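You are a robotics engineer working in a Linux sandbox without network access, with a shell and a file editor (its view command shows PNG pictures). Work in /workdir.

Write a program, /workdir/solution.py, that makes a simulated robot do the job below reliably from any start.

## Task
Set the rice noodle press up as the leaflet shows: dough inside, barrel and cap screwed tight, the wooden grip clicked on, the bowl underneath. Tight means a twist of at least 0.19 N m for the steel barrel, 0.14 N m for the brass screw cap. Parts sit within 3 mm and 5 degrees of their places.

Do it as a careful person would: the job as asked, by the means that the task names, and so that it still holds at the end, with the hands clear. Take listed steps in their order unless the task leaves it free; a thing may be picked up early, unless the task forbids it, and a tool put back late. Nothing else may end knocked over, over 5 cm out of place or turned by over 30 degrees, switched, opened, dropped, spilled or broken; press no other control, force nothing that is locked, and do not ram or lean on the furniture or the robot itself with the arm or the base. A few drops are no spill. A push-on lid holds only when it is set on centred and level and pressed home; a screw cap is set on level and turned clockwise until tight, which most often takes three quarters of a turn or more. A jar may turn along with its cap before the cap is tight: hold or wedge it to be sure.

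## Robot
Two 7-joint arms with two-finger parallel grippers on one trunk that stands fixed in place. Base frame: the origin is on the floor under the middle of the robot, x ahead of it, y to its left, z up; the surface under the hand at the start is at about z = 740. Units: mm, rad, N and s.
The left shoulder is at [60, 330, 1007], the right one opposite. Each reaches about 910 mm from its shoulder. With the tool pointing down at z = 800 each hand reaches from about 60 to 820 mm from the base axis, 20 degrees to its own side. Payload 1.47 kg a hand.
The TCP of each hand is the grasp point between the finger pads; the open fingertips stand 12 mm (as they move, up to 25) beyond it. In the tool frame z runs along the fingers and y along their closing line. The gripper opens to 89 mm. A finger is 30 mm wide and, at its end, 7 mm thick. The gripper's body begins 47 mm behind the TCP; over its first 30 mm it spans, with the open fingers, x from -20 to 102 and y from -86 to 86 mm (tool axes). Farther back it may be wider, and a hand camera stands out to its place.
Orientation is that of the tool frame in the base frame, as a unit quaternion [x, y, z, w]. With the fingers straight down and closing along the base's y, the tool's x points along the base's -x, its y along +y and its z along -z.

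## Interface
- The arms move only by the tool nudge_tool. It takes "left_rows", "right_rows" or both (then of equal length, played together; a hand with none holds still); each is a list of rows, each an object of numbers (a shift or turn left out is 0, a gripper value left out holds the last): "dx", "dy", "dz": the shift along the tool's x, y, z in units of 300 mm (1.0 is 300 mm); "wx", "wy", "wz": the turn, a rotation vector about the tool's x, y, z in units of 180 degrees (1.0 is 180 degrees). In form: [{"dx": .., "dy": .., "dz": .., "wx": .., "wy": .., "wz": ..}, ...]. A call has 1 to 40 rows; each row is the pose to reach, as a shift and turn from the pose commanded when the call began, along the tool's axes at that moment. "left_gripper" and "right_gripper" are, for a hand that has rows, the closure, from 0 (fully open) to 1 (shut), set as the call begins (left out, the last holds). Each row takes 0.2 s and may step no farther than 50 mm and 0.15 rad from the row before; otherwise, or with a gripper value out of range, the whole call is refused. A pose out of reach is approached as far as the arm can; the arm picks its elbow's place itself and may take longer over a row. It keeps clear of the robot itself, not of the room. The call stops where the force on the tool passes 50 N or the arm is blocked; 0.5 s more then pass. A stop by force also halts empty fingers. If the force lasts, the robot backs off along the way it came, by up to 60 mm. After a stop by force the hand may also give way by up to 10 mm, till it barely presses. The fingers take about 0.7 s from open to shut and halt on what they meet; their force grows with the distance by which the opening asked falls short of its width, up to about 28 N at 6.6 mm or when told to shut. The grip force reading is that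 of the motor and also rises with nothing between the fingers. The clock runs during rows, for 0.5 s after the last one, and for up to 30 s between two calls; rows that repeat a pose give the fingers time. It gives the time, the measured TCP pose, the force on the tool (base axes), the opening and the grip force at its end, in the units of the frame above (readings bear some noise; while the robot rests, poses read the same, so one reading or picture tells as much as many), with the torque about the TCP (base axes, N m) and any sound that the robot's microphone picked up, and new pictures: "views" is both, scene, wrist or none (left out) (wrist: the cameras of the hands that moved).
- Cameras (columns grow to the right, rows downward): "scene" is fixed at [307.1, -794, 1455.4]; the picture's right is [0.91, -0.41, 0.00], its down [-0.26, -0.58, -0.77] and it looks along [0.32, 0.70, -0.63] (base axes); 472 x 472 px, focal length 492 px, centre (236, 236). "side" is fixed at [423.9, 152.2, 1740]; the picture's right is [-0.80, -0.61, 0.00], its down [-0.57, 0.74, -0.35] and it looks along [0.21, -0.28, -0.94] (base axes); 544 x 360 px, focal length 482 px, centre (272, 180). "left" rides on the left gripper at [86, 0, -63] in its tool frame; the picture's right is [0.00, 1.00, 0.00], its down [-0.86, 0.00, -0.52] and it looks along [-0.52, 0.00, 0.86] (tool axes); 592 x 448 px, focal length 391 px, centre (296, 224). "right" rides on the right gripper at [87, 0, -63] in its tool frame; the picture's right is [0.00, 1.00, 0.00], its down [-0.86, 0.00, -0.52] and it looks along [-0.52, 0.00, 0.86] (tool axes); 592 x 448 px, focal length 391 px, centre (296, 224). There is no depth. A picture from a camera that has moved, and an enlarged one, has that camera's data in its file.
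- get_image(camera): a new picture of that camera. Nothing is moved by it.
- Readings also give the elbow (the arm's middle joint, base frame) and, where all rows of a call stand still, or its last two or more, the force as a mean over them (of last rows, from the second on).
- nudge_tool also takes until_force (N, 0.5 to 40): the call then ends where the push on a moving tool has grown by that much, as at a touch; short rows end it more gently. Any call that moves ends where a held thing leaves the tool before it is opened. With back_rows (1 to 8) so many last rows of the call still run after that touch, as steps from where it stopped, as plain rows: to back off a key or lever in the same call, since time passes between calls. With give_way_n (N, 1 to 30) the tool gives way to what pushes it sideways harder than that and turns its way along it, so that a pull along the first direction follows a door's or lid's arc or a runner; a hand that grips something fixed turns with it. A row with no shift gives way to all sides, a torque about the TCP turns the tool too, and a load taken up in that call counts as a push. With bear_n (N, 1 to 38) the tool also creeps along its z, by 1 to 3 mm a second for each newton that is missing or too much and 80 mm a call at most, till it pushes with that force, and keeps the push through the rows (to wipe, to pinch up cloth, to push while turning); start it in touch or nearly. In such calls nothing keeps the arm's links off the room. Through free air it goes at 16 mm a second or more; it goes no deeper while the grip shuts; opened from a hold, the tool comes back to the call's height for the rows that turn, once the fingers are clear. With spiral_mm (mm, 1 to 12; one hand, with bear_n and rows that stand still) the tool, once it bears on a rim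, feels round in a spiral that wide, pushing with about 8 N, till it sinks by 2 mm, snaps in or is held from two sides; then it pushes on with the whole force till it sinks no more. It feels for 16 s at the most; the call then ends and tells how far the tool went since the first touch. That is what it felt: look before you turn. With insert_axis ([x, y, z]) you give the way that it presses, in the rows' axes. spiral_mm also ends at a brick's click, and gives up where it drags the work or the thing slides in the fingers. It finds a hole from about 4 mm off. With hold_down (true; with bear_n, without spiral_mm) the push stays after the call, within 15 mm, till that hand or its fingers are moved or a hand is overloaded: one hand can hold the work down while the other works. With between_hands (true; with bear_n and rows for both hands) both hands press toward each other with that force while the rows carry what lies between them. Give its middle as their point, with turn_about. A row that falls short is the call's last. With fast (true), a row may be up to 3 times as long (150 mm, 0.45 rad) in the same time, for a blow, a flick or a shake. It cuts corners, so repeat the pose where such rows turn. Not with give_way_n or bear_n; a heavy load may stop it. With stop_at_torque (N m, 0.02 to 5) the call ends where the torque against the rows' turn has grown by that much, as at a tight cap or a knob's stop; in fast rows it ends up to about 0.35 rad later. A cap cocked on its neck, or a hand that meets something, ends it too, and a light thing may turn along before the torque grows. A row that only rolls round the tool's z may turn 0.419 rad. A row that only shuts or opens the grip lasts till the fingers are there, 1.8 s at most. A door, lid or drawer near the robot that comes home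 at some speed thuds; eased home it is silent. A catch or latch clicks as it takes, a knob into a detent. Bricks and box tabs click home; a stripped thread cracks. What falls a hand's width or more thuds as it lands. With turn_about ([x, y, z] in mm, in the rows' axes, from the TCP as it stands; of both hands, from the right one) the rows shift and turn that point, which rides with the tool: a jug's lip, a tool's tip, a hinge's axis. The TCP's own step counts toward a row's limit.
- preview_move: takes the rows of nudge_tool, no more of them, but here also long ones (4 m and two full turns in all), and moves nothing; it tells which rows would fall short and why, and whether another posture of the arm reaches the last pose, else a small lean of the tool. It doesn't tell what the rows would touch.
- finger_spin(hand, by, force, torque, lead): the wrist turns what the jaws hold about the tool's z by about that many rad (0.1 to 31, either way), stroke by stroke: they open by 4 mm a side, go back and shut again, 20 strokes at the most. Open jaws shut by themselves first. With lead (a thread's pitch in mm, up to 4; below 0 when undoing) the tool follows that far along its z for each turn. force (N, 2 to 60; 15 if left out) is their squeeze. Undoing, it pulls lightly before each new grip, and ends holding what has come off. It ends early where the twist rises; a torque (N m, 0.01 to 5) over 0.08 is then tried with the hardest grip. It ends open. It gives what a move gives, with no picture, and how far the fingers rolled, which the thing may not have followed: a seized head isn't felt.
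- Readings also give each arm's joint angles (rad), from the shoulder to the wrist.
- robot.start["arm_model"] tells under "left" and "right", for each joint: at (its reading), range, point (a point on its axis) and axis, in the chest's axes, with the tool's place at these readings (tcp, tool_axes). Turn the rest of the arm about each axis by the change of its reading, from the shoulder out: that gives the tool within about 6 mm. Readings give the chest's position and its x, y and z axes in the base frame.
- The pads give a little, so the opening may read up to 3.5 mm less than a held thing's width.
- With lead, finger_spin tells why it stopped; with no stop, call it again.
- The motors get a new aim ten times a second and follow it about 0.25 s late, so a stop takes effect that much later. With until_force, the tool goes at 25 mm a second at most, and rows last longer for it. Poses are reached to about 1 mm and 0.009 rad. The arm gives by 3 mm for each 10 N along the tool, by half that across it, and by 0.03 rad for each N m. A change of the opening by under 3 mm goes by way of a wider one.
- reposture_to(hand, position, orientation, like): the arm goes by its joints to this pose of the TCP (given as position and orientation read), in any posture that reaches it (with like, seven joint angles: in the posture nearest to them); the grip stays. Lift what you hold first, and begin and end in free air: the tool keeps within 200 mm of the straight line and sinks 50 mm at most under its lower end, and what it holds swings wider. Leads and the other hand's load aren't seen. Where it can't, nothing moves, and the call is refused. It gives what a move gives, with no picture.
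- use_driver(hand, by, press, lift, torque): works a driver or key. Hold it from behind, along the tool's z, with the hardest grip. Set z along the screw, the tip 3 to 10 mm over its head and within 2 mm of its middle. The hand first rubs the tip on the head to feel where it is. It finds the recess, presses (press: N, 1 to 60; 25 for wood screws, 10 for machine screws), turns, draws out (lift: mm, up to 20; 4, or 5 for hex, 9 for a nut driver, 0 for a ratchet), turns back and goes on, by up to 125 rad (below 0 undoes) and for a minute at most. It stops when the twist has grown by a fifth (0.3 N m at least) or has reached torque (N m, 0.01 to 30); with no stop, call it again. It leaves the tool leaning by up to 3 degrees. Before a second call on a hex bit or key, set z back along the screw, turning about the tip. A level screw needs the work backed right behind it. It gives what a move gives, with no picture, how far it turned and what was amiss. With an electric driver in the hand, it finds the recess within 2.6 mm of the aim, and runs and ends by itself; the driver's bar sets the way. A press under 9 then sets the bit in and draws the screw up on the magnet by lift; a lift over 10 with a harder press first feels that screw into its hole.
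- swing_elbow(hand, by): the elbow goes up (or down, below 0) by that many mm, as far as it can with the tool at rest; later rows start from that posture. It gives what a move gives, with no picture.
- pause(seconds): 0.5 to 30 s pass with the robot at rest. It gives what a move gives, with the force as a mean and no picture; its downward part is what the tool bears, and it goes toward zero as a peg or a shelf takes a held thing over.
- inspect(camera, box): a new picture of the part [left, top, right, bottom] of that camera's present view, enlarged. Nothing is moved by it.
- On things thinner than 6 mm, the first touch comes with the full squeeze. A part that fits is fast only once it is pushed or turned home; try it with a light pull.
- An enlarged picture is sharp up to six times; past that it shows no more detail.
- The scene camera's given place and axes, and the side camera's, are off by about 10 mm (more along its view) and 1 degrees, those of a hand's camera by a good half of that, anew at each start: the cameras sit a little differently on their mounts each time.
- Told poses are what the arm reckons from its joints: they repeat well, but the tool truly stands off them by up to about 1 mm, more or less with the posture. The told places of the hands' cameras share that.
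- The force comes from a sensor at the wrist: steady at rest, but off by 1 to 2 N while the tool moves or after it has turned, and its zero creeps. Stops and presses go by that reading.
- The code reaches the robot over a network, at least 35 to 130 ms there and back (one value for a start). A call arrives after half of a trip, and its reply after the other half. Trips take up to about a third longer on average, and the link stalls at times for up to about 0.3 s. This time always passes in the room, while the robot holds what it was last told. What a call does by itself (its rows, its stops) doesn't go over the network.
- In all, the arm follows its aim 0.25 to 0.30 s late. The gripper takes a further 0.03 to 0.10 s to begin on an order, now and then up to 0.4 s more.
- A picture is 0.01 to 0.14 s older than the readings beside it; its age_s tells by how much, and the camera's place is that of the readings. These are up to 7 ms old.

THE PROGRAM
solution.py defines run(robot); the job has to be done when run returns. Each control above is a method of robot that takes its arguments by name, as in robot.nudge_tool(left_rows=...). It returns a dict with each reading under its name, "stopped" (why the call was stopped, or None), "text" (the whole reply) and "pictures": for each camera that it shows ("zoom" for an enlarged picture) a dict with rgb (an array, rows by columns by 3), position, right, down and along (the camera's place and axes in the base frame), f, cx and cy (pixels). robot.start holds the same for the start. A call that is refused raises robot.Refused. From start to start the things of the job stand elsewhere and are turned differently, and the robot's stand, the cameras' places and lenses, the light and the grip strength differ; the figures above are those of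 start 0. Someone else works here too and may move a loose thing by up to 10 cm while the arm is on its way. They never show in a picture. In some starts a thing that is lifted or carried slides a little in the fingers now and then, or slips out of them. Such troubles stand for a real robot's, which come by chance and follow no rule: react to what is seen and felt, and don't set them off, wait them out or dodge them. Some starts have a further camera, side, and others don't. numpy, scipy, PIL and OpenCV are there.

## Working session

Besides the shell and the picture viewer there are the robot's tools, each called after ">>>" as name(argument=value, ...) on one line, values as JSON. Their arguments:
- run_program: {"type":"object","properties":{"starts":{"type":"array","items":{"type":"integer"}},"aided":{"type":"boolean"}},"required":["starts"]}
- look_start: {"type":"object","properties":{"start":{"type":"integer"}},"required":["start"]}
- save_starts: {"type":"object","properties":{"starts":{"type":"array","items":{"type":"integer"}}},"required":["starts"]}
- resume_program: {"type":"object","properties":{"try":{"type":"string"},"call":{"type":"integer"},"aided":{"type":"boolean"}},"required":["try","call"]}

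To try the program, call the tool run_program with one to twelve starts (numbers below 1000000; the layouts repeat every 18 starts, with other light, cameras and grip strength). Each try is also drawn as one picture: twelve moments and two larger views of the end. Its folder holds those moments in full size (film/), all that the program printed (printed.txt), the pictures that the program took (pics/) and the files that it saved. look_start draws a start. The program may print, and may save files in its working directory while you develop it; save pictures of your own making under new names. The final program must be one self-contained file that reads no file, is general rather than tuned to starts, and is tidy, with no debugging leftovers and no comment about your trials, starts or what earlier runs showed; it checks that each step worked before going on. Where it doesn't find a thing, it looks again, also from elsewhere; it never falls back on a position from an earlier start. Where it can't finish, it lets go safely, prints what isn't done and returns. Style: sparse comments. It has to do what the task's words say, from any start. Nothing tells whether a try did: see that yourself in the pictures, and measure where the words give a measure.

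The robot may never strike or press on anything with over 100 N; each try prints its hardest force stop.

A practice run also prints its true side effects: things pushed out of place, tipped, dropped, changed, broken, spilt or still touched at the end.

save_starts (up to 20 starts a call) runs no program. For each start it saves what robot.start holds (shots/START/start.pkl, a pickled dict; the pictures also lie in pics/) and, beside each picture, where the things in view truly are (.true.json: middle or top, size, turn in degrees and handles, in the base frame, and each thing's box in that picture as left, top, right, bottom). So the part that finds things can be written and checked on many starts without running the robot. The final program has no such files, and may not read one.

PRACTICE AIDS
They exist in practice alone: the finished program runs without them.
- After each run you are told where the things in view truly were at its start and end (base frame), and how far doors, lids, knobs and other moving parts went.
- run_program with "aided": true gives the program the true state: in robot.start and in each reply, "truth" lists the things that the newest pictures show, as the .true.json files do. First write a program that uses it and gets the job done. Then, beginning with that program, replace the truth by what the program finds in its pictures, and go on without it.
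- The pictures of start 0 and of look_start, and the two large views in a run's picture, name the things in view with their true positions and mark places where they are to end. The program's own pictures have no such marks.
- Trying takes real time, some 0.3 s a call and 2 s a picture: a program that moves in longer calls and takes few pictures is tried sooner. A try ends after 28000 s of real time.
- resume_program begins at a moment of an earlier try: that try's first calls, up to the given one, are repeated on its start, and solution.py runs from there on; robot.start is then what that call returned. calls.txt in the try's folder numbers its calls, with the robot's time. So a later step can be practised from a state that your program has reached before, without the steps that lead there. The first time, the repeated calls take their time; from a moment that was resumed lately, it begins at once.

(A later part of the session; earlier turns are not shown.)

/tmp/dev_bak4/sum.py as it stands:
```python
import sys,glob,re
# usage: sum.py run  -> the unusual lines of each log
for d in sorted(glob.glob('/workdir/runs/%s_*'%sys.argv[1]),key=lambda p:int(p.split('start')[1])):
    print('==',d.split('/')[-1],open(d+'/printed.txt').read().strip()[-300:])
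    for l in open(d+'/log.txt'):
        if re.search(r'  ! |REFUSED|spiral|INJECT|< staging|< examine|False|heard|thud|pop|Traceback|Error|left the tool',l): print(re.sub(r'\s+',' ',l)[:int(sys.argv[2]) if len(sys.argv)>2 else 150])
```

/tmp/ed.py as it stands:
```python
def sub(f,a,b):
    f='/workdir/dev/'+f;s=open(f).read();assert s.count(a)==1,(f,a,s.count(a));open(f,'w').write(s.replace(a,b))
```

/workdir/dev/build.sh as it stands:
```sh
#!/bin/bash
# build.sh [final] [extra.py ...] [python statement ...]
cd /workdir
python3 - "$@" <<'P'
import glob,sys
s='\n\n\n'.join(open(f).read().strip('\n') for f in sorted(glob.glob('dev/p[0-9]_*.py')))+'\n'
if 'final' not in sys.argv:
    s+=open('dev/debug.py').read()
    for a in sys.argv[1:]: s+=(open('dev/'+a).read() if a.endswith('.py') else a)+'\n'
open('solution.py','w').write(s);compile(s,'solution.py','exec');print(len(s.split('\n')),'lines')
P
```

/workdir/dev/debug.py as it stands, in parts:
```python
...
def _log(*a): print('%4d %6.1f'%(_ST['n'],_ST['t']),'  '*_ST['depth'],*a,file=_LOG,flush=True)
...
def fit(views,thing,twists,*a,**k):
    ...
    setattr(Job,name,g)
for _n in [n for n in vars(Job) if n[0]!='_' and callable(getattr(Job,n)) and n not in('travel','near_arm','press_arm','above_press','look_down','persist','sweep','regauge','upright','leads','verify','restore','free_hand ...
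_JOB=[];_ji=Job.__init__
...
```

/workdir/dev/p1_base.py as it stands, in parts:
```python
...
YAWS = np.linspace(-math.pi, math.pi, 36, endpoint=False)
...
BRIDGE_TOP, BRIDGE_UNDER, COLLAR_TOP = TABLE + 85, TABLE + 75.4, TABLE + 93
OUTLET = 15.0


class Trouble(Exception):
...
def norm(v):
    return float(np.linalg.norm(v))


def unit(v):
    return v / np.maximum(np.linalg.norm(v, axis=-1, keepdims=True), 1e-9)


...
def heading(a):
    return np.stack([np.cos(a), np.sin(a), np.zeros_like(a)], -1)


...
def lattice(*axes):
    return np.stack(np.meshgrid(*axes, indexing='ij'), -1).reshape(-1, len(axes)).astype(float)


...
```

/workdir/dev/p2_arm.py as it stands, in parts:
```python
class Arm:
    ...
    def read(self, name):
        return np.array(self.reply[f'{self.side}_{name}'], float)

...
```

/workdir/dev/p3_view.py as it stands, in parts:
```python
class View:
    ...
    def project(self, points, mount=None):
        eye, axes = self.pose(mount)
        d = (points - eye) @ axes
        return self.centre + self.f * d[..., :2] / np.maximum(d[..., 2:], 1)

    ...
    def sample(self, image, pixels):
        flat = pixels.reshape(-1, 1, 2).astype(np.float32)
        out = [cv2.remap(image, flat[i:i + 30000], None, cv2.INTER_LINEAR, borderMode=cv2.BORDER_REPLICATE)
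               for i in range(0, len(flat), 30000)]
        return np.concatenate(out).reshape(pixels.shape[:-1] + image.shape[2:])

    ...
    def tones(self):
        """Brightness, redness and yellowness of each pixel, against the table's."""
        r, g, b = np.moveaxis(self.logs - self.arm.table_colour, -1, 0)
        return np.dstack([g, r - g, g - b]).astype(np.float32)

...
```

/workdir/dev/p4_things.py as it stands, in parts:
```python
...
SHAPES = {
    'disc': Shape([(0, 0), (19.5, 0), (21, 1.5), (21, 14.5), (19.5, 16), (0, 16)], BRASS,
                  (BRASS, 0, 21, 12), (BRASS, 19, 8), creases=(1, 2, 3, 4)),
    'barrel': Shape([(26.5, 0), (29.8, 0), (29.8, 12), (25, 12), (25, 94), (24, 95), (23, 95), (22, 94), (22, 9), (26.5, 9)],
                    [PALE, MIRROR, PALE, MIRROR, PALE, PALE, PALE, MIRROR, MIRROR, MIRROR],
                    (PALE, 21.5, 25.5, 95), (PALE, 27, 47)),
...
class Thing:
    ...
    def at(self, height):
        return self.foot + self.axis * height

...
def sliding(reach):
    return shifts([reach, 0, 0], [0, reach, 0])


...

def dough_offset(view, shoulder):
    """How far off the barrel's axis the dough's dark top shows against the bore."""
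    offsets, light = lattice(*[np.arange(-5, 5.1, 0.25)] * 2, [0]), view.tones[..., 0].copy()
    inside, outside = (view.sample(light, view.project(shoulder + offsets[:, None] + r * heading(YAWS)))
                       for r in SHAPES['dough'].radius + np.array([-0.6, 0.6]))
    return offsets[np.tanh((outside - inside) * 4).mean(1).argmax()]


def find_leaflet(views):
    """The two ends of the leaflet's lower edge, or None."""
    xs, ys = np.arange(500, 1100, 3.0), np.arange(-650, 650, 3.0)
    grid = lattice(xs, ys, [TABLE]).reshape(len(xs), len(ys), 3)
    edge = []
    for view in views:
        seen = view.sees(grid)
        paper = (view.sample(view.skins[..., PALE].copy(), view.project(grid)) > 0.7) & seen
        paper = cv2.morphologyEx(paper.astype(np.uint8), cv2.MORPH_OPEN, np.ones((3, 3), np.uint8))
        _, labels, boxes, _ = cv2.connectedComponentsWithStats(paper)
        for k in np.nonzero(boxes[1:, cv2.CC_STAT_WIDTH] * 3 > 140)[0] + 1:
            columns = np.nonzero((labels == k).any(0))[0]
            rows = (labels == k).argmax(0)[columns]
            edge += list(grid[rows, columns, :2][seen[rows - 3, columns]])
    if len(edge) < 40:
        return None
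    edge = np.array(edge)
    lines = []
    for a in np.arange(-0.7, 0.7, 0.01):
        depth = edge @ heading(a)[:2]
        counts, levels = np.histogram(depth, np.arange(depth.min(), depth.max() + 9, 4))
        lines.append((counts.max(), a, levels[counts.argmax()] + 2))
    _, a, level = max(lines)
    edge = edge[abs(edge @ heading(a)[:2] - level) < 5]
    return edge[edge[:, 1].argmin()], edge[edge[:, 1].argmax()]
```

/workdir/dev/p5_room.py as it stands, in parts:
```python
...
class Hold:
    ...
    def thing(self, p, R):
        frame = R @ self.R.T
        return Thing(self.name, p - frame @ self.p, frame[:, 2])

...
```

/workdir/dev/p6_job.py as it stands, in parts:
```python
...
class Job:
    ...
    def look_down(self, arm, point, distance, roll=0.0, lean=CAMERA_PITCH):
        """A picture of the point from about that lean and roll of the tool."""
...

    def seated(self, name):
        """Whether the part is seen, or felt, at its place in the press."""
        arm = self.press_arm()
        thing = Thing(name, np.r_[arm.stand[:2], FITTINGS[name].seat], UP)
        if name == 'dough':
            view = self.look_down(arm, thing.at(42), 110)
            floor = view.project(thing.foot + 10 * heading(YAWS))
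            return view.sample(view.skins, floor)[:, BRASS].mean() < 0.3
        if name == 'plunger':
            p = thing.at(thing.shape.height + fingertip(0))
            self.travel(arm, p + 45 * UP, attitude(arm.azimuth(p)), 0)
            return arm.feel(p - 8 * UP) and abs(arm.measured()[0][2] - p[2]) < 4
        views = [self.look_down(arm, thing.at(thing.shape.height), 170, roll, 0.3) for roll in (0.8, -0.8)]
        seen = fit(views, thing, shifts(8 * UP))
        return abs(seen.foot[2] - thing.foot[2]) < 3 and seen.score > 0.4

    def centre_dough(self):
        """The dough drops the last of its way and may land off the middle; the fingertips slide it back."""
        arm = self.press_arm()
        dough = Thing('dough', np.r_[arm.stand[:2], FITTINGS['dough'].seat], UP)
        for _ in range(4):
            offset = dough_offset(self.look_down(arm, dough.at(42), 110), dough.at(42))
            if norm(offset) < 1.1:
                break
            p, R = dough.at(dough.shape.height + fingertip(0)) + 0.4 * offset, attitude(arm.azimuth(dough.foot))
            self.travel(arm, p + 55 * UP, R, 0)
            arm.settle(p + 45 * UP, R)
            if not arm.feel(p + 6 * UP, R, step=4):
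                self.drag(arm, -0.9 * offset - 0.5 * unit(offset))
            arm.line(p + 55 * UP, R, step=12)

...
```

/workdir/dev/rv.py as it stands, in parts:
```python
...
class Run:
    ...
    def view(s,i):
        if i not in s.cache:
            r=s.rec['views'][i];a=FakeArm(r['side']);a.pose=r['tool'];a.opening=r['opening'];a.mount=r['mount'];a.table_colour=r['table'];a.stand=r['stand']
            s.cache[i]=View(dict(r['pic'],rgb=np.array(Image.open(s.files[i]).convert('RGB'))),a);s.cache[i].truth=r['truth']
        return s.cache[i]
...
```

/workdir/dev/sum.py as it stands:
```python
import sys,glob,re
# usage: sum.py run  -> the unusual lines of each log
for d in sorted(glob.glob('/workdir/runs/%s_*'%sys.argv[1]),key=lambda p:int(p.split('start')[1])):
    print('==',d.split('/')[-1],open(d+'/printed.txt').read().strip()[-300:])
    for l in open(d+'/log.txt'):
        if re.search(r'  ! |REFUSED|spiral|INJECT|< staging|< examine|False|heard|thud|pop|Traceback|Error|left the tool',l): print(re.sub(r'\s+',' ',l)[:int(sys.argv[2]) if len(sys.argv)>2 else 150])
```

```bash
cd /workdir; python3 - <<'E'
exec(open('/tmp/ed.py').read())
s=open('dev/p4_things.py').read()
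a=s.index('def dough_offset');b=s.index('def find_leaflet')
s=s[:a]+'''def dough_offset(view, barrel):
    """How far off the barrel's axis the dough's dark top shows against the bore."""
    shoulder = np.r_[fit([view], barrel, sliding(3)).foot[:2], DOUGH_SHOULDER]
    offsets, image = lattice(*[np.arange(-5, 5.1, 0.25)] * 2, [0]), view.tones.sum(-1)
    inside, outside = (view.sample(image, view.project(shoulder + offsets[:, None] + r * heading(YAWS)))
                       for r in SHAPES['dough'].radius + np.array([-0.4, 0.4]))
    return offsets[np.tanh((outside - inside) * 4).mean(1).argmax()]


'''+s[b:]
open('dev/p4_things.py','w').write(s)
sub('p1_base.py','OUTLET = 15.0\n','OUTLET = 15.0\nDOUGH_SHOULDER = BRIDGE_TOP + 58\n')
sub('p6_job.py','''            view = self.look_down(arm, thing.at(42), 110)
''','''            view = self.look_into_barrel(arm)
''')
sub('p6_job.py','''            offset = dough_offset(self.look_down(arm, dough.at(42), 110), dough.at(42))
            if norm(offset) < 1.1:''','''            offset = dough_offset(self.look_into_barrel(arm), self.things['barrel'])
            if norm(offset) < 1.3:''')
sub('p6_job.py','-0.9 * offset - 0.5 * unit(offset)','-0.9 * offset - 0.3 * unit(offset)')
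sub('p6_job.py','''    def seated(self, name):''','''    def look_into_barrel(self, arm):
        return self.look_down(arm, np.r_[arm.stand[:2], DOUGH_SHOULDER], 165)

    def seated(self, name):''')
sub('debug.py',"'look_round')","'look_round','look_into_barrel')")
E
cat >> dev/debug.py <<'E'
_do=dough_offset
def dough_offset(v,b):
    o=_do(v,b);t=_ST['truth'].get('dough');_log('dough offset',o[:2],'true',t and t['centre'][:2],'eye',(v.eye-b.foot).round());return o
E
dev/build.sh inject.py 'INJECT=dict(disc=.5,barrel=.5,dough=.5,plunger=.5,cap=.5,grip=.5,bowl=.4);INJECT_SEED=0'
```

```text
1819 lines
```

>>> run_program(starts=[23,24,25,26,27,28,29,30], aided=true)

```text
start 23: the program ran to its end; ended at 651 s after 257 calls; force stops 0; side effects: none; picture: runs/029_start23/film.png
truly, at the start (base frame, mm): brass noodle disc middle [582.0, 225.0, 748.0], turned 52.0 degrees; roll of rice dough middle [751.0, 111.0, 762.0], turned -161.0 degrees; press plunger middle [711.0, 19.0, 782.0], turned 146.0 degrees; blue-rimmed rice bowl middle [506.0, -373.0, 763.0], turned -175.0 degrees; steel barrel middle [696.0, 339.0, 787.0], turned 20.0 degrees; brass screw cap middle [539.0, -90.0, 750.0], turned 177.0 degrees; wooden palm grip middle [689.0, -192.0, 759.0], turned 129.0 degrees
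truly, at the end (base frame, mm): brass noodle disc middle [650.0, 0.0, 833.0], turned 44.0 degrees; roll of rice dough middle [649.0, 1.0, 863.0], turned 168.0 degrees; press plunger middle [650.0, 1.0, 928.0], turned -153.0 degrees; blue-rimmed rice bowl middle [650.0, -1.0, 763.0], turned -166.0 degrees; steel barrel middle [650.0, 0.0, 873.0], turned -15.0 degrees; brass screw cap middle [650.0, 0.0, 919.0], turned -175.0 degrees; wooden palm grip middle [650.0, 1.0, 978.0], turned 159.0 degrees
t 651 calls 257

start 24: the program ran to its end; ended at 950 s after 391 calls; force stops 0; side effects: np knob on the floor; picture: runs/029_start24/film.png
truly, at the start (base frame, mm): brass noodle disc middle [808.0, 72.0, 748.0], turned -68.0 degrees; roll of rice dough middle [639.0, 233.0, 762.0], turned 4.0 degrees; press plunger middle [503.0, -162.0, 782.0], turned -19.0 degrees; blue-rimmed rice bowl middle [752.0, -369.0, 763.0], turned 59.0 degrees; steel barrel middle [494.0, -52.0, 787.0], turned -77.0 degrees; brass screw cap middle [716.0, -224.0, 750.0], turned -110.0 degrees; wooden palm grip middle [724.0, -122.0, 759.0], turned -86.0 degrees
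truly, at the end (base frame, mm): brass noodle disc middle [651.0, 50.0, 833.0], turned -84.0 degrees; roll of rice dough middle [650.0, 50.0, 863.0], turned -132.0 degrees; press plunger middle [650.0, 51.0, 928.0], turned 3.0 degrees; blue-rimmed rice bowl middle [752.0, -369.0, 763.0], turned 59.0 degrees; steel barrel middle [650.0, 50.0, 873.0], turned -77.0 degrees; brass screw cap middle [650.0, 50.0, 919.0], turned -69.0 degrees; wooden palm grip middle [386.0, -425.0, 24.0], turned 36.0 degrees
Not done: grip, bowl (the grip is not in sight).
t 950 calls 391

start 25: the program ran to its end; ended at 1277 s after 425 calls; force stops 0; side effects: none; picture: runs/029_start25/film.png
truly, at the start (base frame, mm): brass noodle disc middle [590.0, 112.0, 748.0], turned -27.0 degrees; roll of rice dough middle [440.0, -102.0, 762.0], turned -100.0 degrees; press plunger middle [553.0, -68.0, 782.0], turned 55.0 degrees; blue-rimmed rice bowl middle [707.0, -467.0, 763.0], turned 153.0 degrees; steel barrel middle [541.0, 209.0, 787.0], turned 149.0 degrees; brass screw cap middle [688.0, -281.0, 750.0], turned -114.0 degrees; wooden palm grip middle [763.0, -86.0, 759.0], turned 159.0 degrees
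truly, at the end (base frame, mm): brass noodle disc middle [650.0, -100.0, 833.0], turned -75.0 degrees; roll of rice dough middle [650.0, -100.0, 863.0], turned -130.0 degrees; press plunger middle [651.0, -100.0, 928.0], turned 45.0 degrees; blue-rimmed rice bowl middle [707.0, -467.0, 763.0], turned 153.0 degrees; steel barrel middle [650.0, -100.0, 873.0], turned -106.0 degrees; brass screw cap middle [650.0, -100.0, 919.0], turned -80.0 degrees; wooden palm grip middle [755.0, -63.0, 759.0], turned -14.0 degrees
Not done: grip, bowl (no hand can get at the grip).
t 1277 calls 425

start 26: the program ran to its end; ended at 1010 s after 360 calls; force stops 0; side effects: none; picture: runs/029_start26/film.png
truly, at the start (base frame, mm): brass noodle disc middle [749.0, 332.0, 748.0], turned -84.0 degrees; roll of rice dough middle [449.0, 480.0, 762.0], turned -111.0 degrees; press plunger middle [807.0, 58.0, 782.0], turned 71.0 degrees; blue-rimmed rice bowl middle [573.0, -87.0, 763.0], turned -176.0 degrees; steel barrel middle [585.0, 311.0, 787.0], turned -159.0 degrees; brass screw cap middle [598.0, 96.0, 750.0], turned 76.0 degrees; wooden palm grip middle [769.0, 178.0, 759.0], turned 171.0 degrees
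truly, at the end (base frame, mm): brass noodle disc middle [650.0, 300.0, 833.0], turned -101.0 degrees; roll of rice dough middle [650.0, 300.0, 863.0], turned -133.0 degrees; press plunger middle [651.0, 300.0, 928.0], turned -149.0 degrees; blue-rimmed rice bowl middle [573.0, -87.0, 763.0], turned -176.0 degrees; steel barrel middle [650.0, 300.0, 873.0], turned -160.0 degrees; brass screw cap middle [650.0, 300.0, 919.0], turned 97.0 degrees; wooden palm grip middle [672.0, 306.0, 759.0], turned -81.0 degrees
Not done: grip, bowl (no hand can get at the grip).
t 1010 calls 360

start 27: the program ran to its end; ended at 1263 s after 501 calls; force stops 0; side effects: np plunger was dropped, not set down; np dough was dropped, not set down; picture: runs/029_start27/film.png
truly, at the start (base frame, mm): brass noodle disc middle [726.0, 186.0, 748.0], turned 50.0 degrees; roll of rice dough middle [640.0, 479.0, 762.0], turned 22.0 degrees; press plunger middle [510.0, -73.0, 782.0], turned -3.0 degrees; blue-rimmed rice bowl middle [748.0, -130.0, 763.0], turned -105.0 degrees; steel barrel middle [568.0, 197.0, 787.0], turned -118.0 degrees; brass screw cap middle [503.0, 65.0, 750.0], turned 106.0 degrees; wooden palm grip middle [752.0, 280.0, 759.0], turned 52.0 degrees
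truly, at the end (base frame, mm): brass noodle disc middle [650.0, 201.0, 833.0], turned 41.0 degrees; roll of rice dough middle [651.0, 201.0, 863.0], turned 73.0 degrees; press plunger middle [651.0, 201.0, 928.0], turned 92.0 degrees; blue-rimmed rice bowl middle [651.0, 200.0, 763.0], turned -89.0 degrees; steel barrel middle [650.0, 200.0, 873.0], turned -116.0 degrees; brass screw cap middle [650.0, 200.0, 919.0], turned 127.0 degrees; wooden palm grip middle [651.0, 201.0, 978.0], turned 156.0 degrees
t 1263 calls 500

start 28: the program ran to its end; ended at 1027 s after 371 calls; force stops 0; side effects: none; picture: runs/029_start28/film.png
truly, at the start (base frame, mm): brass noodle disc middle [790.0, 177.0, 748.0], turned 77.0 degrees; roll of rice dough middle [704.0, 54.0, 762.0], turned -3.0 degrees; press plunger middle [546.0, -103.0, 782.0], turned 17.0 degrees; blue-rimmed rice bowl middle [535.0, -346.0, 763.0], turned 160.0 degrees; steel barrel middle [555.0, 184.0, 787.0], turned -159.0 degrees; brass screw cap middle [741.0, -89.0, 750.0], turned -91.0 degrees; wooden palm grip middle [670.0, -272.0, 759.0], turned -51.0 degrees
truly, at the end (base frame, mm): brass noodle disc middle [650.0, 50.0, 833.0], turned 55.0 degrees; roll of rice dough middle [651.0, 50.0, 863.0], turned -37.0 degrees; press plunger middle [650.0, 51.0, 928.0], turned 36.0 degrees; blue-rimmed rice bowl middle [649.0, 51.0, 763.0], turned 167.0 degrees; steel barrel middle [650.0, 50.0, 873.0], turned -62.0 degrees; brass screw cap middle [650.0, 50.0, 919.0], turned -81.0 degrees; wooden palm grip middle [650.0, 51.0, 978.0], turned -22.0 degrees
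t 1027 calls 371

start 29: the program ran to its end; ended at 570 s after 224 calls; force stops 0; side effects: none; picture: runs/029_start29/film.png
truly, at the start (base frame, mm): brass noodle disc middle [566.0, 134.0, 748.0], turned -119.0 degrees; roll of rice dough middle [577.0, 359.0, 762.0], turned 135.0 degrees; press plunger middle [683.0, -105.0, 782.0], turned -157.0 degrees; blue-rimmed rice bowl middle [639.0, -292.0, 763.0], turned -153.0 degrees; steel barrel middle [563.0, 257.0, 787.0], turned 128.0 degrees; brass screw cap middle [538.0, 44.0, 750.0], turned 93.0 degrees; wooden palm grip middle [761.0, 99.0, 759.0], turned -46.0 degrees
truly, at the end (base frame, mm): brass noodle disc middle [649.0, 100.0, 833.0], turned -141.0 degrees; roll of rice dough middle [650.0, 101.0, 863.0], turned 114.0 degrees; press plunger middle [650.0, 100.0, 928.0], turned -127.0 degrees; blue-rimmed rice bowl middle [650.0, 102.0, 763.0], turned -105.0 degrees; steel barrel middle [650.0, 100.0, 873.0], turned 118.0 degrees; brass screw cap middle [650.0, 100.0, 919.0], turned 104.0 degrees; wooden palm grip middle [650.0, 100.0, 978.0], turned 13.0 degrees
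t 570 calls 224

start 30: the program ran to its end; ended at 1072 s after 430 calls; force stops 0; side effects: none; picture: runs/029_start30/film.png
truly, at the start (base frame, mm): brass noodle disc middle [621.0, 256.0, 748.0], turned -165.0 degrees; roll of rice dough middle [557.0, 183.0, 762.0], turned 120.0 degrees; press plunger middle [747.0, 46.0, 782.0], turned 77.0 degrees; blue-rimmed rice bowl middle [743.0, -359.0, 763.0], turned -160.0 degrees; steel barrel middle [503.0, 329.0, 787.0], turned -76.0 degrees; brass screw cap middle [740.0, -194.0, 750.0], turned 157.0 degrees; wooden palm grip middle [487.0, -302.0, 759.0], turned -118.0 degrees; blue dough plate middle [730.0, 210.0, 742.0], turned -90.0 degrees
truly, at the end (base frame, mm): brass noodle disc middle [651.0, 0.0, 833.0], turned 171.0 degrees; roll of rice dough middle [651.0, 1.0, 863.0], turned 111.0 degrees; press plunger middle [651.0, 0.0, 928.0], turned 95.0 degrees; blue-rimmed rice bowl middle [649.0, 0.0, 763.0], turned -132.0 degrees; steel barrel middle [650.0, 0.0, 873.0], turned -139.0 degrees; brass screw cap middle [650.0, 0.0, 919.0], turned -171.0 degrees; wooden palm grip middle [651.0, 0.0, 978.0], turned -127.0 degrees
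t 1072 calls 430
```

```bash
cd /workdir; python3 dev/sum.py 029 150 | grep -v "! fit_part\|! insert the .* stopped\|! ready\|thud\|left the tool"
```

```text
== 029_start23 t 651 calls 257
 39 95.0 < examine dough[751.7 110.2 740.8]^0 s0.93 m68 | err [ 0.7 -0.8 1.3] tilt 0 age 0 
 49 124.6 INJECT disc 12 14 [626.17 13.8 850.6 ] 
 57 137.8 < seated False 
 65 157.2 < examine disc[637.4 9.2 833.2]^0 s0.91 m77 | err [ 0.4 -0.8 0.2] tilt 0 age 0 
 65 157.2 < staging plan(L hold(disc 0.36 o57) yaw -0.7 cost 2.2 -> disc[520. 160. 740.]^0 s0.00 m0) 
 110 238.4 INJECT barrel 4 20 [688.6 281.76 772.49] 
 123 260.9 < examine barrel[688.8 281.7 740. ]^0 s0.86 m146 | err [ 0.8 -0.3 0.5] tilt 0 age 0 
 222 570.6 INJECT bowl 19 21 [520.8 -19.65 765.37] 
 224 573.0 ! set_down the right arm was stopped on its way 
 224 573.0 ! place_bowl the right arm was stopped on its way 
 235 591.4 < examine bowl[520.5 -3.6 741.2]^0 s0.87 m176 | err [ 0.5 -0.6 1.7] tilt 0 age 0 
== 029_start24 Not done: grip, bowl (the grip is not in sight).
t 950 calls 391
 39 94.4 < examine dough[639.2 232.5 741.9]^0 s0.90 m59 | err [ 0.2 -0.5 2.4] tilt 0 age 0 
 50 120.9 INJECT disc 1 10 [807.3 71.83 767.92] 
 62 141.4 < examine disc[807.8 72. 740.6]^0 s1.00 m91 | err [ 0.8 -0. 0.6] tilt 0 age 0 
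 89 200.1 ! pick the barrel is not where it was 
 98 218.5 < examine barrel[525.4 -96.3 740.3]^0 s0.85 m132 | err [0.4 0.7 0.8] tilt 0 age 0 
 132 356.2 INJECT dough 6 12 [644.35 141.48 939.42] 
 138 364.0 < seated False 
 146 381.0 < examine dough[671.5 95.7 826.5]^10 s0.22 m4 | err [ 24.5 -274.6 90.6] tilt 90 age 0 
 174 442.1 < examine dough[643.4 348.5 759.5]^90 s0.92 m59 | err [0.3 0. 1.6] tilt 90 age 0 
 174 442.1 < staging plan(L hold(dough 0.84 o51) yaw 1.6 cost 3.3 -> dough[620. 360. 740.]^0 s0.00 m0) 
 215 525.8 INJECT plunger 3 15 [ 525.59 -129.21 800.45] 
 227 545.2 < examine plunger[ 525.6 -128.8 741.1]^0 s0.87 m66 | err [-0.4 0.2 1.6] tilt 0 age 0 
 278 732.2 INJECT grip 10 12 [640.87 25.96 989.55] 
 292 761.8 < examine grip[640.5 51.7 969.2]^5 s0.00 m-0 | err [253. 476.7 964.2] tilt 97 age 0 
 300 776.2 < examine grip[657.5 47.8 971.8]^8 s0.00 m-2 | err [269.3 474.1 966.7] tilt 97 age 0 
 318 805.6 < search False 
 336 840.2 < search False 
 354 874.5 < search False 
 372 908.6 < search False 
 390 942.9 < search False 
== 029_start25 Not done: grip, bowl (no hand can get at the grip).
t 1277 calls 425
 41 103.5 < examine dough[ 440.3 -101.5 741.1]^0 s0.70 m43 | err [0.3 0.5 1.6] tilt 0 age 0 
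 50 124.9 INJECT disc 9 13 [632.99 -42.58 850.5 ] 
 58 137.9 < seated False 
 67 160.0 < examine disc[633.3 -41.5 824.8]^0 s0.99 m76 | err [-0.7 0.5 -0.2] tilt 0 age 0 
 67 160.0 < staging plan(L hold(disc 0.36 o57) yaw -0.7 cost 3.8 -> disc[540. 80. 740.]^0 s0.00 m0) 
 113 257.9 INJECT barrel 14 19 [622.5 -27.08 858.85] 
 128 290.0 < examine barrel[424.6 -72.8 791.8]^108 s0.32 m5 | err [ 8.5 -12.5 8.9] tilt 93 age 0 
 136 320.5 < examine barrel[499.8 -91.3 773.2]^89 s0.53 m19 | err [-3.3 -5.2 5.7] tilt 93 age 0 
 145 357.3 < examine barrel[501.5 -87.7 770.6]^93 s0.45 m60 | err [-0.4 0.4 -0.1] tilt 93 age 0 
 154 399.6 < examine dough[ 426.9 -123.1 740.9]^0 s0.74 m48 | err [-0.1 -0.1 1.4] tilt 0 age 0 
 154 399.6 < staging plan(L hold(barrel -0.60 o65) yaw -0.2 cost 4.7 -> barrel[500. 80. 740.]^0 s0.00 m0) 
 246 624.2 INJECT cap 5 12 [ 620.88 -218.83 907.8 ] 
 258 647.6 < examine cap[ 622.3 -314.6 739.5]^0 s0.86 m75 | err [ 0.3 -0.6 -0.5] tilt 0 age 0 
 267 675.6 < examine cap[ 622.3 -314.1 739.4]^0 s0.89 m78 | err [ 0.3 -0.1 -0.6] tilt 0 age 0 
 296 796.5 INJECT grip 7 10 [676.44 -95.19 986.22] 
 308 822.8 < examine grip[760. -73.1 777.2]^176 s0.58 m34 | err [-0.2 0.9 -0.8] tilt 180 age 0 
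 317 851.5 < examine grip[758.6 -73.4 777.2]^179 s0.85 m84 | err [-0.9 0.6 -0.8] tilt 180 age 0 
 337 920.6 < examine grip[758.3 -74.3 778.9]^179 s0.89 m88 | err [-0.9 -0. 0.9] tilt 180 age 0 
 346 952.8 < examine grip[758.6 -73.4 777.5]^179 s0.87 m84 | err [-0.6 0.6 -0.5] tilt 180 age 0 
 366 1026.4 < examine grip[758.6 -74.3 778.9]^179 s0.89 m90 | err [-0.8 -0.2 0.9] tilt 180 age 0 
 375 1061.6 < examine grip[758.9 -73.6 777.8]^179 s0.87 m84 | err [-0.5 0.6 -0.2] tilt 180 age 0 
 375 1061.6 > shove grip[758.9 -73.6 778. ]^179 s0.87 m84 stroke(R lean 0.60 [ 789. -106. 773.]->[ 780. -101. 773.] drag False w3) 
 390 1115.7 < examine grip[757.9 -72. 778.1]^179 s0.87 m82 | err [-0.3 1. 0.1] tilt 180 age 0 
 390 1115.7 > shove grip[757.9 -72. 778. ]^179 s0.87 m82 stroke(R lean 0.30 [ 754. -120. 771.]->[ 754. -100. 771.] drag False w2) 
 405 1174.4 < examine grip[755. -61.6 777.9]^179 s0.89 m84 | err [-0.2 1.4 -0.1] tilt 180 age 0 
 424 1242.4 < examine grip[755.3 -62.2 778.8]^179 s0.87 m82 | err [0. 0.8 0.8] tilt 180 age 0 
== 029_start26 Not done: grip, bowl (no hand can get at the grip).
t 1010 calls 360
 39 95.3 < examine dough[448.9 479.4 741.2]^0 s0.73 m43 | err [-0.1 -0.6 1.8] tilt 0 age 0 
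 47 115.4 INJECT disc 6 8 [665.96 303.9 852.5 ] 
 55 128.4 < seated False 
 64 150.2 < examine disc[655.8 300.4 829.3]^25 s0.89 m62 | err [-0.4 -1.4 -0.5] tilt 21 age 0 
 64 150.2 < staging plan(L hold(barrel 0.00 o65) yaw 0.0 cost 0.0 -> barrel[460. 140. 740.]^0 s0.00 m0) 
 78 204.6 > shove disc[655.8 300.4 829.3]^25 s0.89 m62 stroke(L lean 0.60 [600. 300. 772.]->[615. 300. 772.] drag False w23) 
 88 254.7 < seated False 
 96 270.8 < examine disc[655.3 301.1 829.2]^22 s0.92 m68 | err [-0.5 -0.7 -0.4] tilt 21 age 0 
 96 270.8 < staging plan(L hold(disc -0.36 o57) yaw -6.0 cost 5.8 -> disc[520. 420. 740.]^0 s0.00 m0) 
 180 466.6 INJECT plunger 10 17 [713.23 202.89 884.23] 
 192 489.6 < examine plunger[733.3 230.3 765.9]^103 s0.86 m79 | err [-0.8 -1.5 2.6] tilt 102 age 0 
 192 489.6 < staging plan(L hold(plunger 1.92 o27) yaw -0.0 cost 4.6 -> plunger[460. 81.6 763.1]^102 s0.00 m0) 
 215 558.1 < examine plunger[465.4 83.1 762.5]^100 s0.85 m65 | err [0. 0.3 1.1] tilt 101 age 0 
 215 558.1 < staging plan(R hold(plunger -0.72 o27) yaw -4.7 cost 3.7 -> plunger[440. 0. 740.]^0 s0.00 m0) 
 223 585.9 ! pick something is in the way to the plunger 
 233 609.1 < examine plunger[463.9 85.8 763.5]^101 s0.85 m64 | err [-0.5 0.1 1.4] tilt 101 age 0 
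 233 609.1 < staging plan(R hold(plunger -0.72 o27) yaw -4.4 cost 5.5 -> plunger[440. 0. 740.]^0 s0.00 m0) 
 296 798.2 INJECT grip 8 11 [700.39 294.82 988.68] 
 308 824.3 < examine grip[646.4 305.7 748. ]^68 s0.75 m28 | err [-1.1 -1.7 -3.9] tilt 180 age 0 
 317 854.7 < examine grip[647.3 299.9 741.3]^65 s0.82 m9 | err [-0.8 -6. -9.7] tilt 180 age 0 
 345 911.9 < examine grip[664.9 307.8 728.6]^0 s0.98 m32 | err [ -0.1 -1.2 -11.4] tilt 180 age 0 
 345 911.9 > shove grip[664.9 307.8 728.6]^0 s0.98 m32 stroke(L lean 1.09 [610. 327. 768.]->[627. 317. 768.] drag False w26) 
 359 975.5 < examine grip[672.5 305.6 727.9]^0 s0.83 m33 | err [ 0.5 -0.4 -12.1] tilt 180 age 0 
== 029_start27 t 1263 calls 500
 39 97.1 < examine dough[641.2 478.6 741.2]^0 s0.85 m58 | err [ 1.2 -0.4 1.8] tilt 0 age 0 
 68 154.3 INJECT barrel 1 7 [568.5 197.11 859.6 ] 
 80 176.8 < examine barrel[570.7 197. 740.3]^0 s0.87 m137 | err [ 0.7 -0. 0.8] tilt 0 age 0 
 111 296.8 INJECT dough 11 16 [648.12 279.36 938.9 ] 
 117 304.7 < seated False 
 125 323.4 < examine dough[605.2 318. 759.2]^89 s0.94 m57 | err [ 0.7 -0.9 1.7] tilt 90 age 0 
 125 323.4 > shove dough[605.2 318. 757.9]^89 s0.94 m57 stroke(L lean 0.60 [578. 303. 772.]->[647. 343. 772.] drag False w50) 
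 137 378.9 REFUSED reposture_to it found no way there; nothing moved 
 138 382.8 ! examine the left arm does not reach 
 167 442.2 < examine dough[708.6 365.2 757.9]^88 s0.98 m73 | err [ 0.8 -0.2 0.8] tilt 90 age 0 
 167 442.2 < staging plan(L hold(dough -0.84 o44) yaw -5.9 cost 7.7 -> dough[520. 440. 740.]^0 s0.00 m0) 
 223 551.5 < examine plunger[521.1 -54.8 741.4]^0 s0.85 m66 | err [ 0.1 -0.8 1.9] tilt 0 age 0 
 234 587.0 INJECT plunger 12 17 [615.94 132.31 939. ] 
 240 599.5 < seated False 
 249 620.1 < examine plunger[575.5 135. 763.2]^102 s0.68 m56 | err [0.8 0.1 0.6] tilt 102 age 0 
 258 653.8 < examine plunger[574.3 135.3 764.1]^103 s0.79 m62 | err [-0.1 0.2 0.6] tilt 102 age 0 
 258 653.8 < staging plan(L hold(plunger -0.72 o27) yaw -6.3 cost 3.4 -> plunger[500. 380. 740.]^0 s0.00 m0) 
 268 681.3 ! set_down the left arm was stopped on its way 
 279 698.3 < examine plunger[535.4 217. 764.5]^104 s0.83 m66 | err [ 0.4 -1.3 -0. ] tilt 102 age 0 
 279 698.3 < staging plan(R hold(plunger -0.72 o27) yaw -6.2 cost 7.5 -> plunger[480. -80. 740.]^0 s0.00 m0) 
 345 895.4 INJECT grip 7 9 [675.53 197.92 989.6 ] 
 357 921.2 < examine grip[641.2 202. 971. ]^0 s0.00 m-0 | err [-134.8 262. 229. ] tilt 67 age 0 
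 366 949.4 < examine grip[664.4 197.2 965.3]^0 s0.04 m1 | err [-111.6 257.2 223.3] tilt 67 age 0 
 392 997.5 < examine grip[759.3 -62.2 753.3]^66 s0.87 m68 | err [ 0.6 -0.1 -0. ] tilt 67 age 0 
 392 997.5 < staging plan(R hold(bowl 0.12 o30) yaw -1.6 cost 0.9 -> bowl[ 640. -220. 740.]^0 s0.00 m0) 
 404 1052.4 < staging plan(R hold(grip 1.56 o63) yaw 0.3 cost 2.5 -> grip[586.6 -46.6 764. ]^90 s0.00 m0) 
 425 1104.1 < examine grip[596.7 -40.9 766.8]^98 s0.95 m77 | err [0.2 0.1 0.2] tilt 97 age 0 
 425 1104.1 < staging plan(R hold(grip 1.08 o63) yaw -0.8 cost 3.9 -> grip[600. -40. 740.]^0 s0.00 m0) 
== 029_start28 t 1027 calls 371
 39 95.5 < examine dough[703.5 53.8 740.9]^0 s0.90 m60 | err [-0.5 -0.2 1.4] tilt 0 age 0 
 39 95.5 < staging plan(L hold(dough 0.00 o51) yaw 0.0 cost 6.9 -> dough[600. 320. 740.]^0 s0.00 m0) 
 83 170.8 INJECT barrel 5 11 [558.01 96.09 851. ] 
 95 190.4 < examine barrel[593.4 83.5 740.9]^0 s0.09 m-20 | err [ 138.4 -148.5 20.4] tilt 93 age 0 
 122 261.4 < examine barrel[422.2 197.5 771. ]^94 s0.43 m67 | err [-0.7 0.3 -0. ] tilt 93 age 0 
 122 261.4 < staging plan(L hold(barrel -0.60 o65) yaw -2.3 cost 4.2 -> barrel[440. 240. 740.]^0 s0.00 m0) 
 154 348.6 < examine barrel[524.6 105.9 771. ]^93 s0.43 m49 | err [-0.2 -0.1 0.2] tilt 93 age 0 
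 163 385.8 < examine barrel[524.3 105.7 770.8]^93 s0.44 m59 | err [-0.6 -0.3 0.3] tilt 93 age 0 
 163 385.8 < staging plan(R hold(barrel -0.84 o65) yaw -5.0 cost 3.9 -> barrel[ 440. -200. 740.]^0 s0.00 m0) 
 257 656.2 INJECT cap 4 13 [684.68 -69.33 867.58] 
 269 676.6 < examine cap[681.3 -96.5 738.8]^0 s0.88 m87 | err [ 1.3 1.5 -1.2] tilt 0 age 0 
 312 850.7 ! pick the bowl is not where it was 
 312 850.7 ! place_bowl the bowl is not where it was 
 321 868.4 < examine bowl[ 459.5 -280. 740.6]^0 s0.82 m156 | err [0.5 1. 1.1] tilt 0 age 0 
 329 905.4 < examine bowl[ 459.4 -279.4 740.2]^0 s0.82 m165 | err [0.4 1.6 0.7] tilt 0 age 0 
 336 939.5 INJECT bowl 17 19 [515.48 30.24 765.4 ] 
 338 942.4 ! set_down the right arm was stopped on its way 
 338 942.4 ! place_bowl the right arm was stopped on its way 
 350 967.1 < examine bowl[512.6 45.6 741.1]^0 s0.88 m173 | err [-0.4 -0.4 1.6] tilt 0 age 0 
== 029_start29 t 570 calls 224
 39 95.2 < examine dough[579.3 360. 741.2]^0 s0.84 m53 | err [2.3 1. 1.8] tilt 0 age 0 
 128 302.1 INJECT cap 2 9 [548.98 66.77 890.1 ] 
 140 323.4 < examine cap[549. 64.4 740. ]^0 s0.90 m79 | err [3. 0.4 0. ] tilt 0 age 0 
 186 481.6 INJECT bowl 21 23 [518.44 80.4 768.73] 
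 188 483.9 ! set_down the right arm was stopped on its way 
 188 483.9 ! place_bowl the right arm was stopped on its way 
 200 508.4 < examine bowl[513.6 100.8 741.4]^0 s0.86 m159 | err [ 2.6 -0.2 1.9] tilt 0 age 0 
== 029_start30 t 1072 calls 430
 38 95.4 < examine dough[556.1 183.4 741.2]^0 s0.75 m50 | err [-0.9 0.4 1.7] tilt 0 age 0 
 47 118.4 INJECT disc 5 15 [629.45 177.82 826. ] 
 59 140.9 < examine disc[630.2 177.4 740.5]^0 s1.00 m89 | err [-0.8 0.4 0.5] tilt 0 age 0 
 89 195.5 INJECT barrel 17 20 [632.53 37.18 858.6 ] 
 101 217.4 < examine barrel[715.1 -14.6 742. ]^0 s0.10 m-8 | err [ 89.1 -52.6 -89.5] tilt 18 age 0 
 109 248.0 < examine barrel[633.1 26.3 834.6]^18 s0.75 m131 | err [-0.6 0.6 0.8] tilt 18 age 0 
 109 248.0 < staging plan(L hold(barrel 0.00 o65) yaw -0.7 cost 0.2 -> barrel[600. 320. 740.]^0 s0.00 m0) 
 151 395.4 INJECT dough 1 13 [555.48 183.65 776.2 ] 
 163 417.4 < examine dough[556.6 183.3 741.1]^0 s0.74 m48 | err [-0.4 0.3 1.6] tilt 0 age 0 
 204 483.1 INJECT plunger 6 8 [665.11 8.25 938.79] 
 262 635.0 INJECT grip 11 20 [ 576.42 -134.54 905.06] 
 274 657.0 < examine grip[526.3 -39.3 777.9]^179 s0.84 m90 | err [ 0.1 -0.6 -0.1] tilt 180 age 0 
 274 657.0 < staging plan(R hold(grip -2.04 o63) yaw -5.1 cost 3.1 -> grip[ 579. -200. 764.]^90 s0.00 m0) 
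 295 723.3 < examine grip[ 576.8 -194.3 766.9]^96 s0.93 m76 | err [-0.1 0.2 0.9] tilt 97 age 0 
 295 723.3 < staging plan(R hold(grip -0.60 o63) yaw -6.3 cost 2.6 -> grip[ 520. -240. 740.]^0 s0.00 m0) 
 329 807.8 < examine grip[ 488.1 -123.1 778.4]^179 s0.74 m76 | err [-0.4 -0.1 0.4] tilt 180 age 0 
 338 837.9 < examine grip[ 487.8 -122.6 777.8]^179 s0.86 m90 | err [-0.4 0.2 -0.2] tilt 180 age 0 
 338 837.9 < staging plan(R hold(grip -2.04 o63) yaw 0.4 cost 5.3 -> grip[ 480. -141. 764.]^90 s0.00 m0) 
 358 907.7 < examine grip[ 483.5 -143.5 767.4]^98 s0.92 m85 | err [ 0.1 -0.3 0.7] tilt 98 age 0 
 358 907.7 < staging plan(R hold(grip -0.72 o63) yaw -4.7 cost 3.1 -> grip[ 480. -160. 740.]^0 s0.00 m0) 
 369 952.9 ! set_down the right arm was stopped on its way 
 380 970.0 < examine grip[ 483.1 -145.6 741.2]^0 s0.97 m75 | err [0.1 0.4 1.2] tilt 0 age 0 
```

```bash
cd /workdir; p(){ echo "== $1"; awk -v a=$2 -v b=$3 '$1>=a && $1<=b' runs/029_start$1/log.txt | sed -e 's/ \+/ /g' | cut -c1-190; }; p 27 258 270; p 28 122 146; p 30 295 322; p 30 358 370; p 26 215 224; p 30 204 222
```

```text
== 27
 258 653.8 < examine plunger[574.3 135.3 764.1]^103 s0.79 m62 | err [-0.1 0.2 0.6] tilt 102 age 0
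 258 653.8 < search True 
 258 653.8 > staging plunger[574.3 135.3 764.4]^103 s0.79 m62
 258 653.8 < staging plan(L hold(plunger -0.72 o27) yaw -6.3 cost 3.4 -> plunger[500. 380. 740.]^0 s0.00 m0) 
 258 653.8 > pick plan(L hold(plunger -0.72 o27) yaw -6.3 cost 3.4 -> plunger[500. 380. 740.]^0 s0.00 m0)
 260 669.6 fit verify plunger s=0.51 m=27 foot [575.6 134.4 765.1] d [ 1.2 -0.9 0.7] da 0.000 lean 102.9 | err [ 1.1 -0.8 1.6] prior [-0.1 0.2 0.9] tilt 102
 266 676.5 fit verify plunger s=0.41 m=26 foot [579.1 134.6 767.1] d [3.6 0.3 2.1] da 0.000 lean 102.9 | err [-0.3 -1.5 3.6] prior [-3.9 -1.8 1.6] tilt 101
 267 677.6 > set_down L [511.7 382.1 781.3] R
 268 681.3 stop: row 15 (left hand): the held thing left the tool [522.5, 283.6, 818.9] [-0.2, 1.1, -1.3] 0.0
 268 681.3 ! set_down the left arm was stopped on its way
 268 681.3 ! ready the left arm was stopped on its way
 268 681.3 ! fit_part the left arm was stopped on its way
 268 681.3 > fit_part plunger
 268 681.3 > ready plunger
 270 683.8 > search plunger
 270 683.8 > examine plunger [511.4 281.2 784.5]
== 28
 122 261.4 < examine barrel[422.2 197.5 771. ]^94 s0.43 m67 | err [-0.7 0.3 -0. ] tilt 93 age 0
 122 261.4 < search True 
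 122 261.4 > staging barrel[422.2 197.5 771. ]^94 s0.43 m67
 122 261.4 < staging plan(L hold(barrel -0.60 o65) yaw -2.3 cost 4.2 -> barrel[440. 240. 740.]^0 s0.00 m0) 
 122 261.4 > pick plan(L hold(barrel -0.60 o65) yaw -2.3 cost 4.2 -> barrel[440. 240. 740.]^0 s0.00 m0)
 125 292.6 fit verify barrel s=0.43 m=15 foot [423.5 194.4 771.7] d [ 1.4 -3.1 0.7] da 0.000 lean 93.7 | err [ 0.7 -2.8 0.7] prior [-0.7 0.3 -0.1] tilt 93
 129 297.9 fit verify barrel s=0.23 m=15 foot [422.2 196.7 771.3] d [-1.3 2.3 -0.4] da 0.000 lean 93.7 | err [-0.6 -0.5 0.2] prior [ 0.7 -2.8 0.7] tilt 93
 130 299.9 > set_down L [450.4 238.2 806.6] R
 132 309.8 stop: row 12 (left hand): touch [449.6, 238.5, 806.5] [0.2, 0.1, -1.9] 49.5
 135 312.9 fit verify barrel s=0.87 m=107 foot [437.8 240.3 740. ] d [-1.5 0.2 0. ] da 0.000 lean 0.0 | err [-1.2 0.3 0.5] prior [0.3 0.1 0.5] tilt 0
 135 312.9 > pick plan(L hold(barrel 0.08 o65) yaw -0.2 cost 0.0 -> barrel[649.6 50. 857. ]^0 s0.00 m0)
 138 320.4 fit verify barrel s=0.82 m=119 foot [438.9 240.2 740. ] d [ 1.1 -0.2 0. ] da 0.000 lean 0.0 | err [-0.1 0.2 0.5] prior [-1.2 0.3 0.5] tilt 0
 142 325.6 fit verify barrel s=0.75 m=110 foot [439.1 240.2 740. ] d [0.2 0. 0. ] da 0.000 lean 0.0 | err [0.1 0.2 0.5] prior [-0.1 0.2 0.5] tilt 0
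 143 327.4 > insert L -0.52
 144 330.6 stop: row 13 (left hand): the held thing left the tool [611.0, 85.6, 942.4] [0.3, -1.1, -1.1] 0.0
 144 330.6 ! insert the left arm was stopped on its way
 144 330.6 ! fit_part the left arm was stopped on its way
 144 330.6 > fit_part barrel
 144 330.6 > ready barrel
 146 333.2 > search barrel
 146 333.2 > examine barrel [611.6 86.1 785. ]
== 30
 295 723.3 < examine grip[ 576.8 -194.3 766.9]^96 s0.93 m76 | err [-0.1 0.2 0.9] tilt 97 age 0
 295 723.3 < search True 
 295 723.3 > staging grip[ 576.8 -194.3 766.5]^96 s0.93 m76
 295 723.3 < staging plan(R hold(grip -0.60 o63) yaw -6.3 cost 2.6 -> grip[ 520. -240. 740.]^0 s0.00 m0) 
 295 723.3 > pick plan(R hold(grip -0.60 o63) yaw -6.3 cost 2.6 -> grip[ 520. -240. 740.]^0 s0.00 m0)
 297 747.4 reposture [-0.627, -0.73, 0.091, 2.443, 0.086, 1.23, -0.126] None
 299 751.7 fit verify grip s=0.85 m=51 foot [ 576.4 -195.1 766.2] d [-0.4 -0.8 -0.2] da 0.000 lean 96.1 | err [-0.5 -0.6 0.2] prior [-0.1 0.2 0.4] tilt 97
 305 758.8 fit verify grip s=0.85 m=43 foot [ 576.7 -194.9 766.4] d [0.2 0.2 0.1] da 0.000 lean 96.1 | err [-0.2 -0.4 0.3] prior [-0.5 -0.6 0.2] tilt 97
 306 760.5 > set_down R [ 526. -238.9 773.7] R
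 308 769.4 stop: row 12 (right hand): touch [526.1, -238.6, 774.7] [0.5, -0.2, -0.5] 47.6
 311 772.7 fit verify grip s=0.72 m=42 foot [ 517.9 -240.3 740. ] d [-2.2 -0.6 0. ] da 0.000 lean 0.0 | err [-2.1 -0.3 0. ] prior [0.1 0.2 0. ] tilt 0
 311 772.7 > pick plan(R hold(grip 0.24 o63) yaw 0.2 cost 0.3 -> grip[649.9 0.1 987. ]^0 s0.00 m0)
 313 776.8 fit verify grip s=1.00 m=59 foot [ 519.3 -240.2 740. ] d [1.4 0.2 0. ] da 0.000 lean 0.0 | err [-0.7 -0.2 0. ] prior [-2.1 -0.3 0. ] tilt 0
 317 781.3 fit verify grip s=0.89 m=40 foot [ 518.7 -240.3 740. ] d [-0.6 -0.2 0. ] da 0.000 lean 0.0 | err [-1.3 -0.3 0. ] prior [-0.7 -0.2 0. ] tilt 0
 318 783.1 > insert R 0.70
 319 786.5 stop: row 14 (right hand): the held thing left the tool thud [601.7, -91.2, 1018.6] [0.9, -0.5, 1.6] 0.0
 319 786.5 ! insert the right arm was stopped on its way
 319 786.5 ! fit_part the right arm was stopped on its way
 319 786.5 > fit_part grip
 319 786.5 > ready grip
 321 789.0 > search grip
 321 789.0 > examine grip [603.3 -86.8 773.1]
== 30
 358 907.7 < examine grip[ 483.5 -143.5 767.4]^98 s0.92 m85 | err [ 0.1 -0.3 0.7] tilt 98 age 0
 358 907.7 < search True 
 358 907.7 > staging grip[ 483.5 -143.5 767.4]^98 s0.92 m85
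 358 907.7 < staging plan(R hold(grip -0.72 o63) yaw -4.7 cost 3.1 -> grip[ 480. -160. 740.]^0 s0.00 m0) 
 358 907.7 > pick plan(R hold(grip -0.72 o63) yaw -4.7 cost 3.1 -> grip[ 480. -160. 740.]^0 s0.00 m0)
 360 933.0 reposture [-0.621, -0.728, 0.087, 2.443, 0.086, 1.23, -0.12] None
 362 939.0 fit verify grip s=0.94 m=52 foot [ 484. -144. 767.2] d [ 0.5 -0.4 -0.2] da 0.000 lean 98.0 | err [ 0.6 -0.8 0.6] prior [ 0.1 -0.3 0.7] tilt 98
 367 945.3 fit verify grip s=0.76 m=42 foot [ 483.9 -144.2 767.1] d [-0.1 -0.3 -0.1] da 0.000 lean 98.0 | err [ 0.5 -1. 0.4] prior [ 0.6 -0.8 0.6] tilt 98
 368 947.3 > set_down R [ 487. -158.8 772.1] R
 369 952.9 stop: row 25 (right hand): the held thing left the tool [487.7, -159.7, 806.2] [0.2, -0.6, 0.8] 0.0
 369 952.9 ! set_down the right arm was stopped on its way
 369 952.9 ! ready the right arm was stopped on its way
 369 952.9 ! fit_part the right arm was stopped on its way
 369 952.9 > fit_part grip
 369 952.9 > ready grip
== 26
 215 558.1 < examine plunger[465.4 83.1 762.5]^100 s0.85 m65 | err [0. 0.3 1.1] tilt 101 age 0
 215 558.1 < search True 
 215 558.1 > staging plunger[465.4 83.1 762.4]^100 s0.85 m65
 215 558.1 < staging plan(R hold(plunger -0.72 o27) yaw -4.7 cost 3.7 -> plunger[440. 0. 740.]^0 s0.00 m0) 
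 215 558.1 > pick plan(R hold(plunger -0.72 o27) yaw -4.7 cost 3.7 -> plunger[440. 0. 740.]^0 s0.00 m0)
 219 579.3 fit verify plunger s=0.49 m=30 foot [463.6 84.6 763.2] d [-1.8 1.5 0.7] da 0.000 lean 100.0 | err [-1.8 1.7 1.8] prior [0. 0.3 1. ] tilt 101
 221 583.2 stop: row 11 (right hand): touch [462.5, 45.5, 778.8] [-0.2, -0.1, -0.1] 26.8
 223 585.9 ! pick something is in the way to the plunger
 223 585.9 ! ready something is in the way to the plunger
 223 585.9 ! fit_part something is in the way to the plunger
 223 585.9 > fit_part plunger
 223 585.9 > ready plunger
 223 585.9 > search plunger
 223 585.9 > examine plunger [464. 41.3 755. ]
== 30
 204 483.1 INJECT plunger 6 8 [665.11 8.25 938.79]
 206 485.8 ! insert the left arm was stopped on its way
 206 485.8 ! fit_part the left arm was stopped on its way
 206 485.8 > fit_part plunger
 206 485.8 > ready plunger
 207 486.7 > set_down L [741.1 54.7 813. ] R
 209 491.2 stop: row 3 (left hand): touch [741.1, 54.7, 832.0] [0.3, -0.3, 0.1] 11.5
 212 494.4 fit verify plunger s=0.76 m=64 foot [748.1 42.6 740. ] d [ 1.9 -3.8 0. ] da 0.000 lean 0.0 | err [-0.9 0.6 0.5] prior [-2.8 4.4 0.5] tilt 0
 212 494.4 > pick plan(L hold(plunger 0.40 o27) yaw -1.0 cost 1.0 -> plunger[649.7 0.6 937. ]^0 s0.00 m0)
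 214 496.4 fit verify plunger s=0.79 m=64 foot [748.2 42.4 740. ] d [ 0.2 -0.2 0. ] da 0.000 lean 0.0 | err [-0.8 0.4 0.5] prior [-0.9 0.6 0.5] tilt 0
 218 501.5 fit verify plunger s=0.80 m=54 foot [748.2 42.8 740. ] d [0. 0.4 0. ] da 0.000 lean 0.0 | err [-0.8 0.8 0.5] prior [-0.8 0.4 0.5] tilt 0
 219 502.8 > insert L -0.70
 221 506.1 fit regauge plunger s=0.45 m=22 foot [649.9 1. 932.3] d [ 0. 0. -5.] da 0.000 lean 0.3 | err [-0.9 1. -1.2] prior [-0.9 1. 3.8] tilt 0
```

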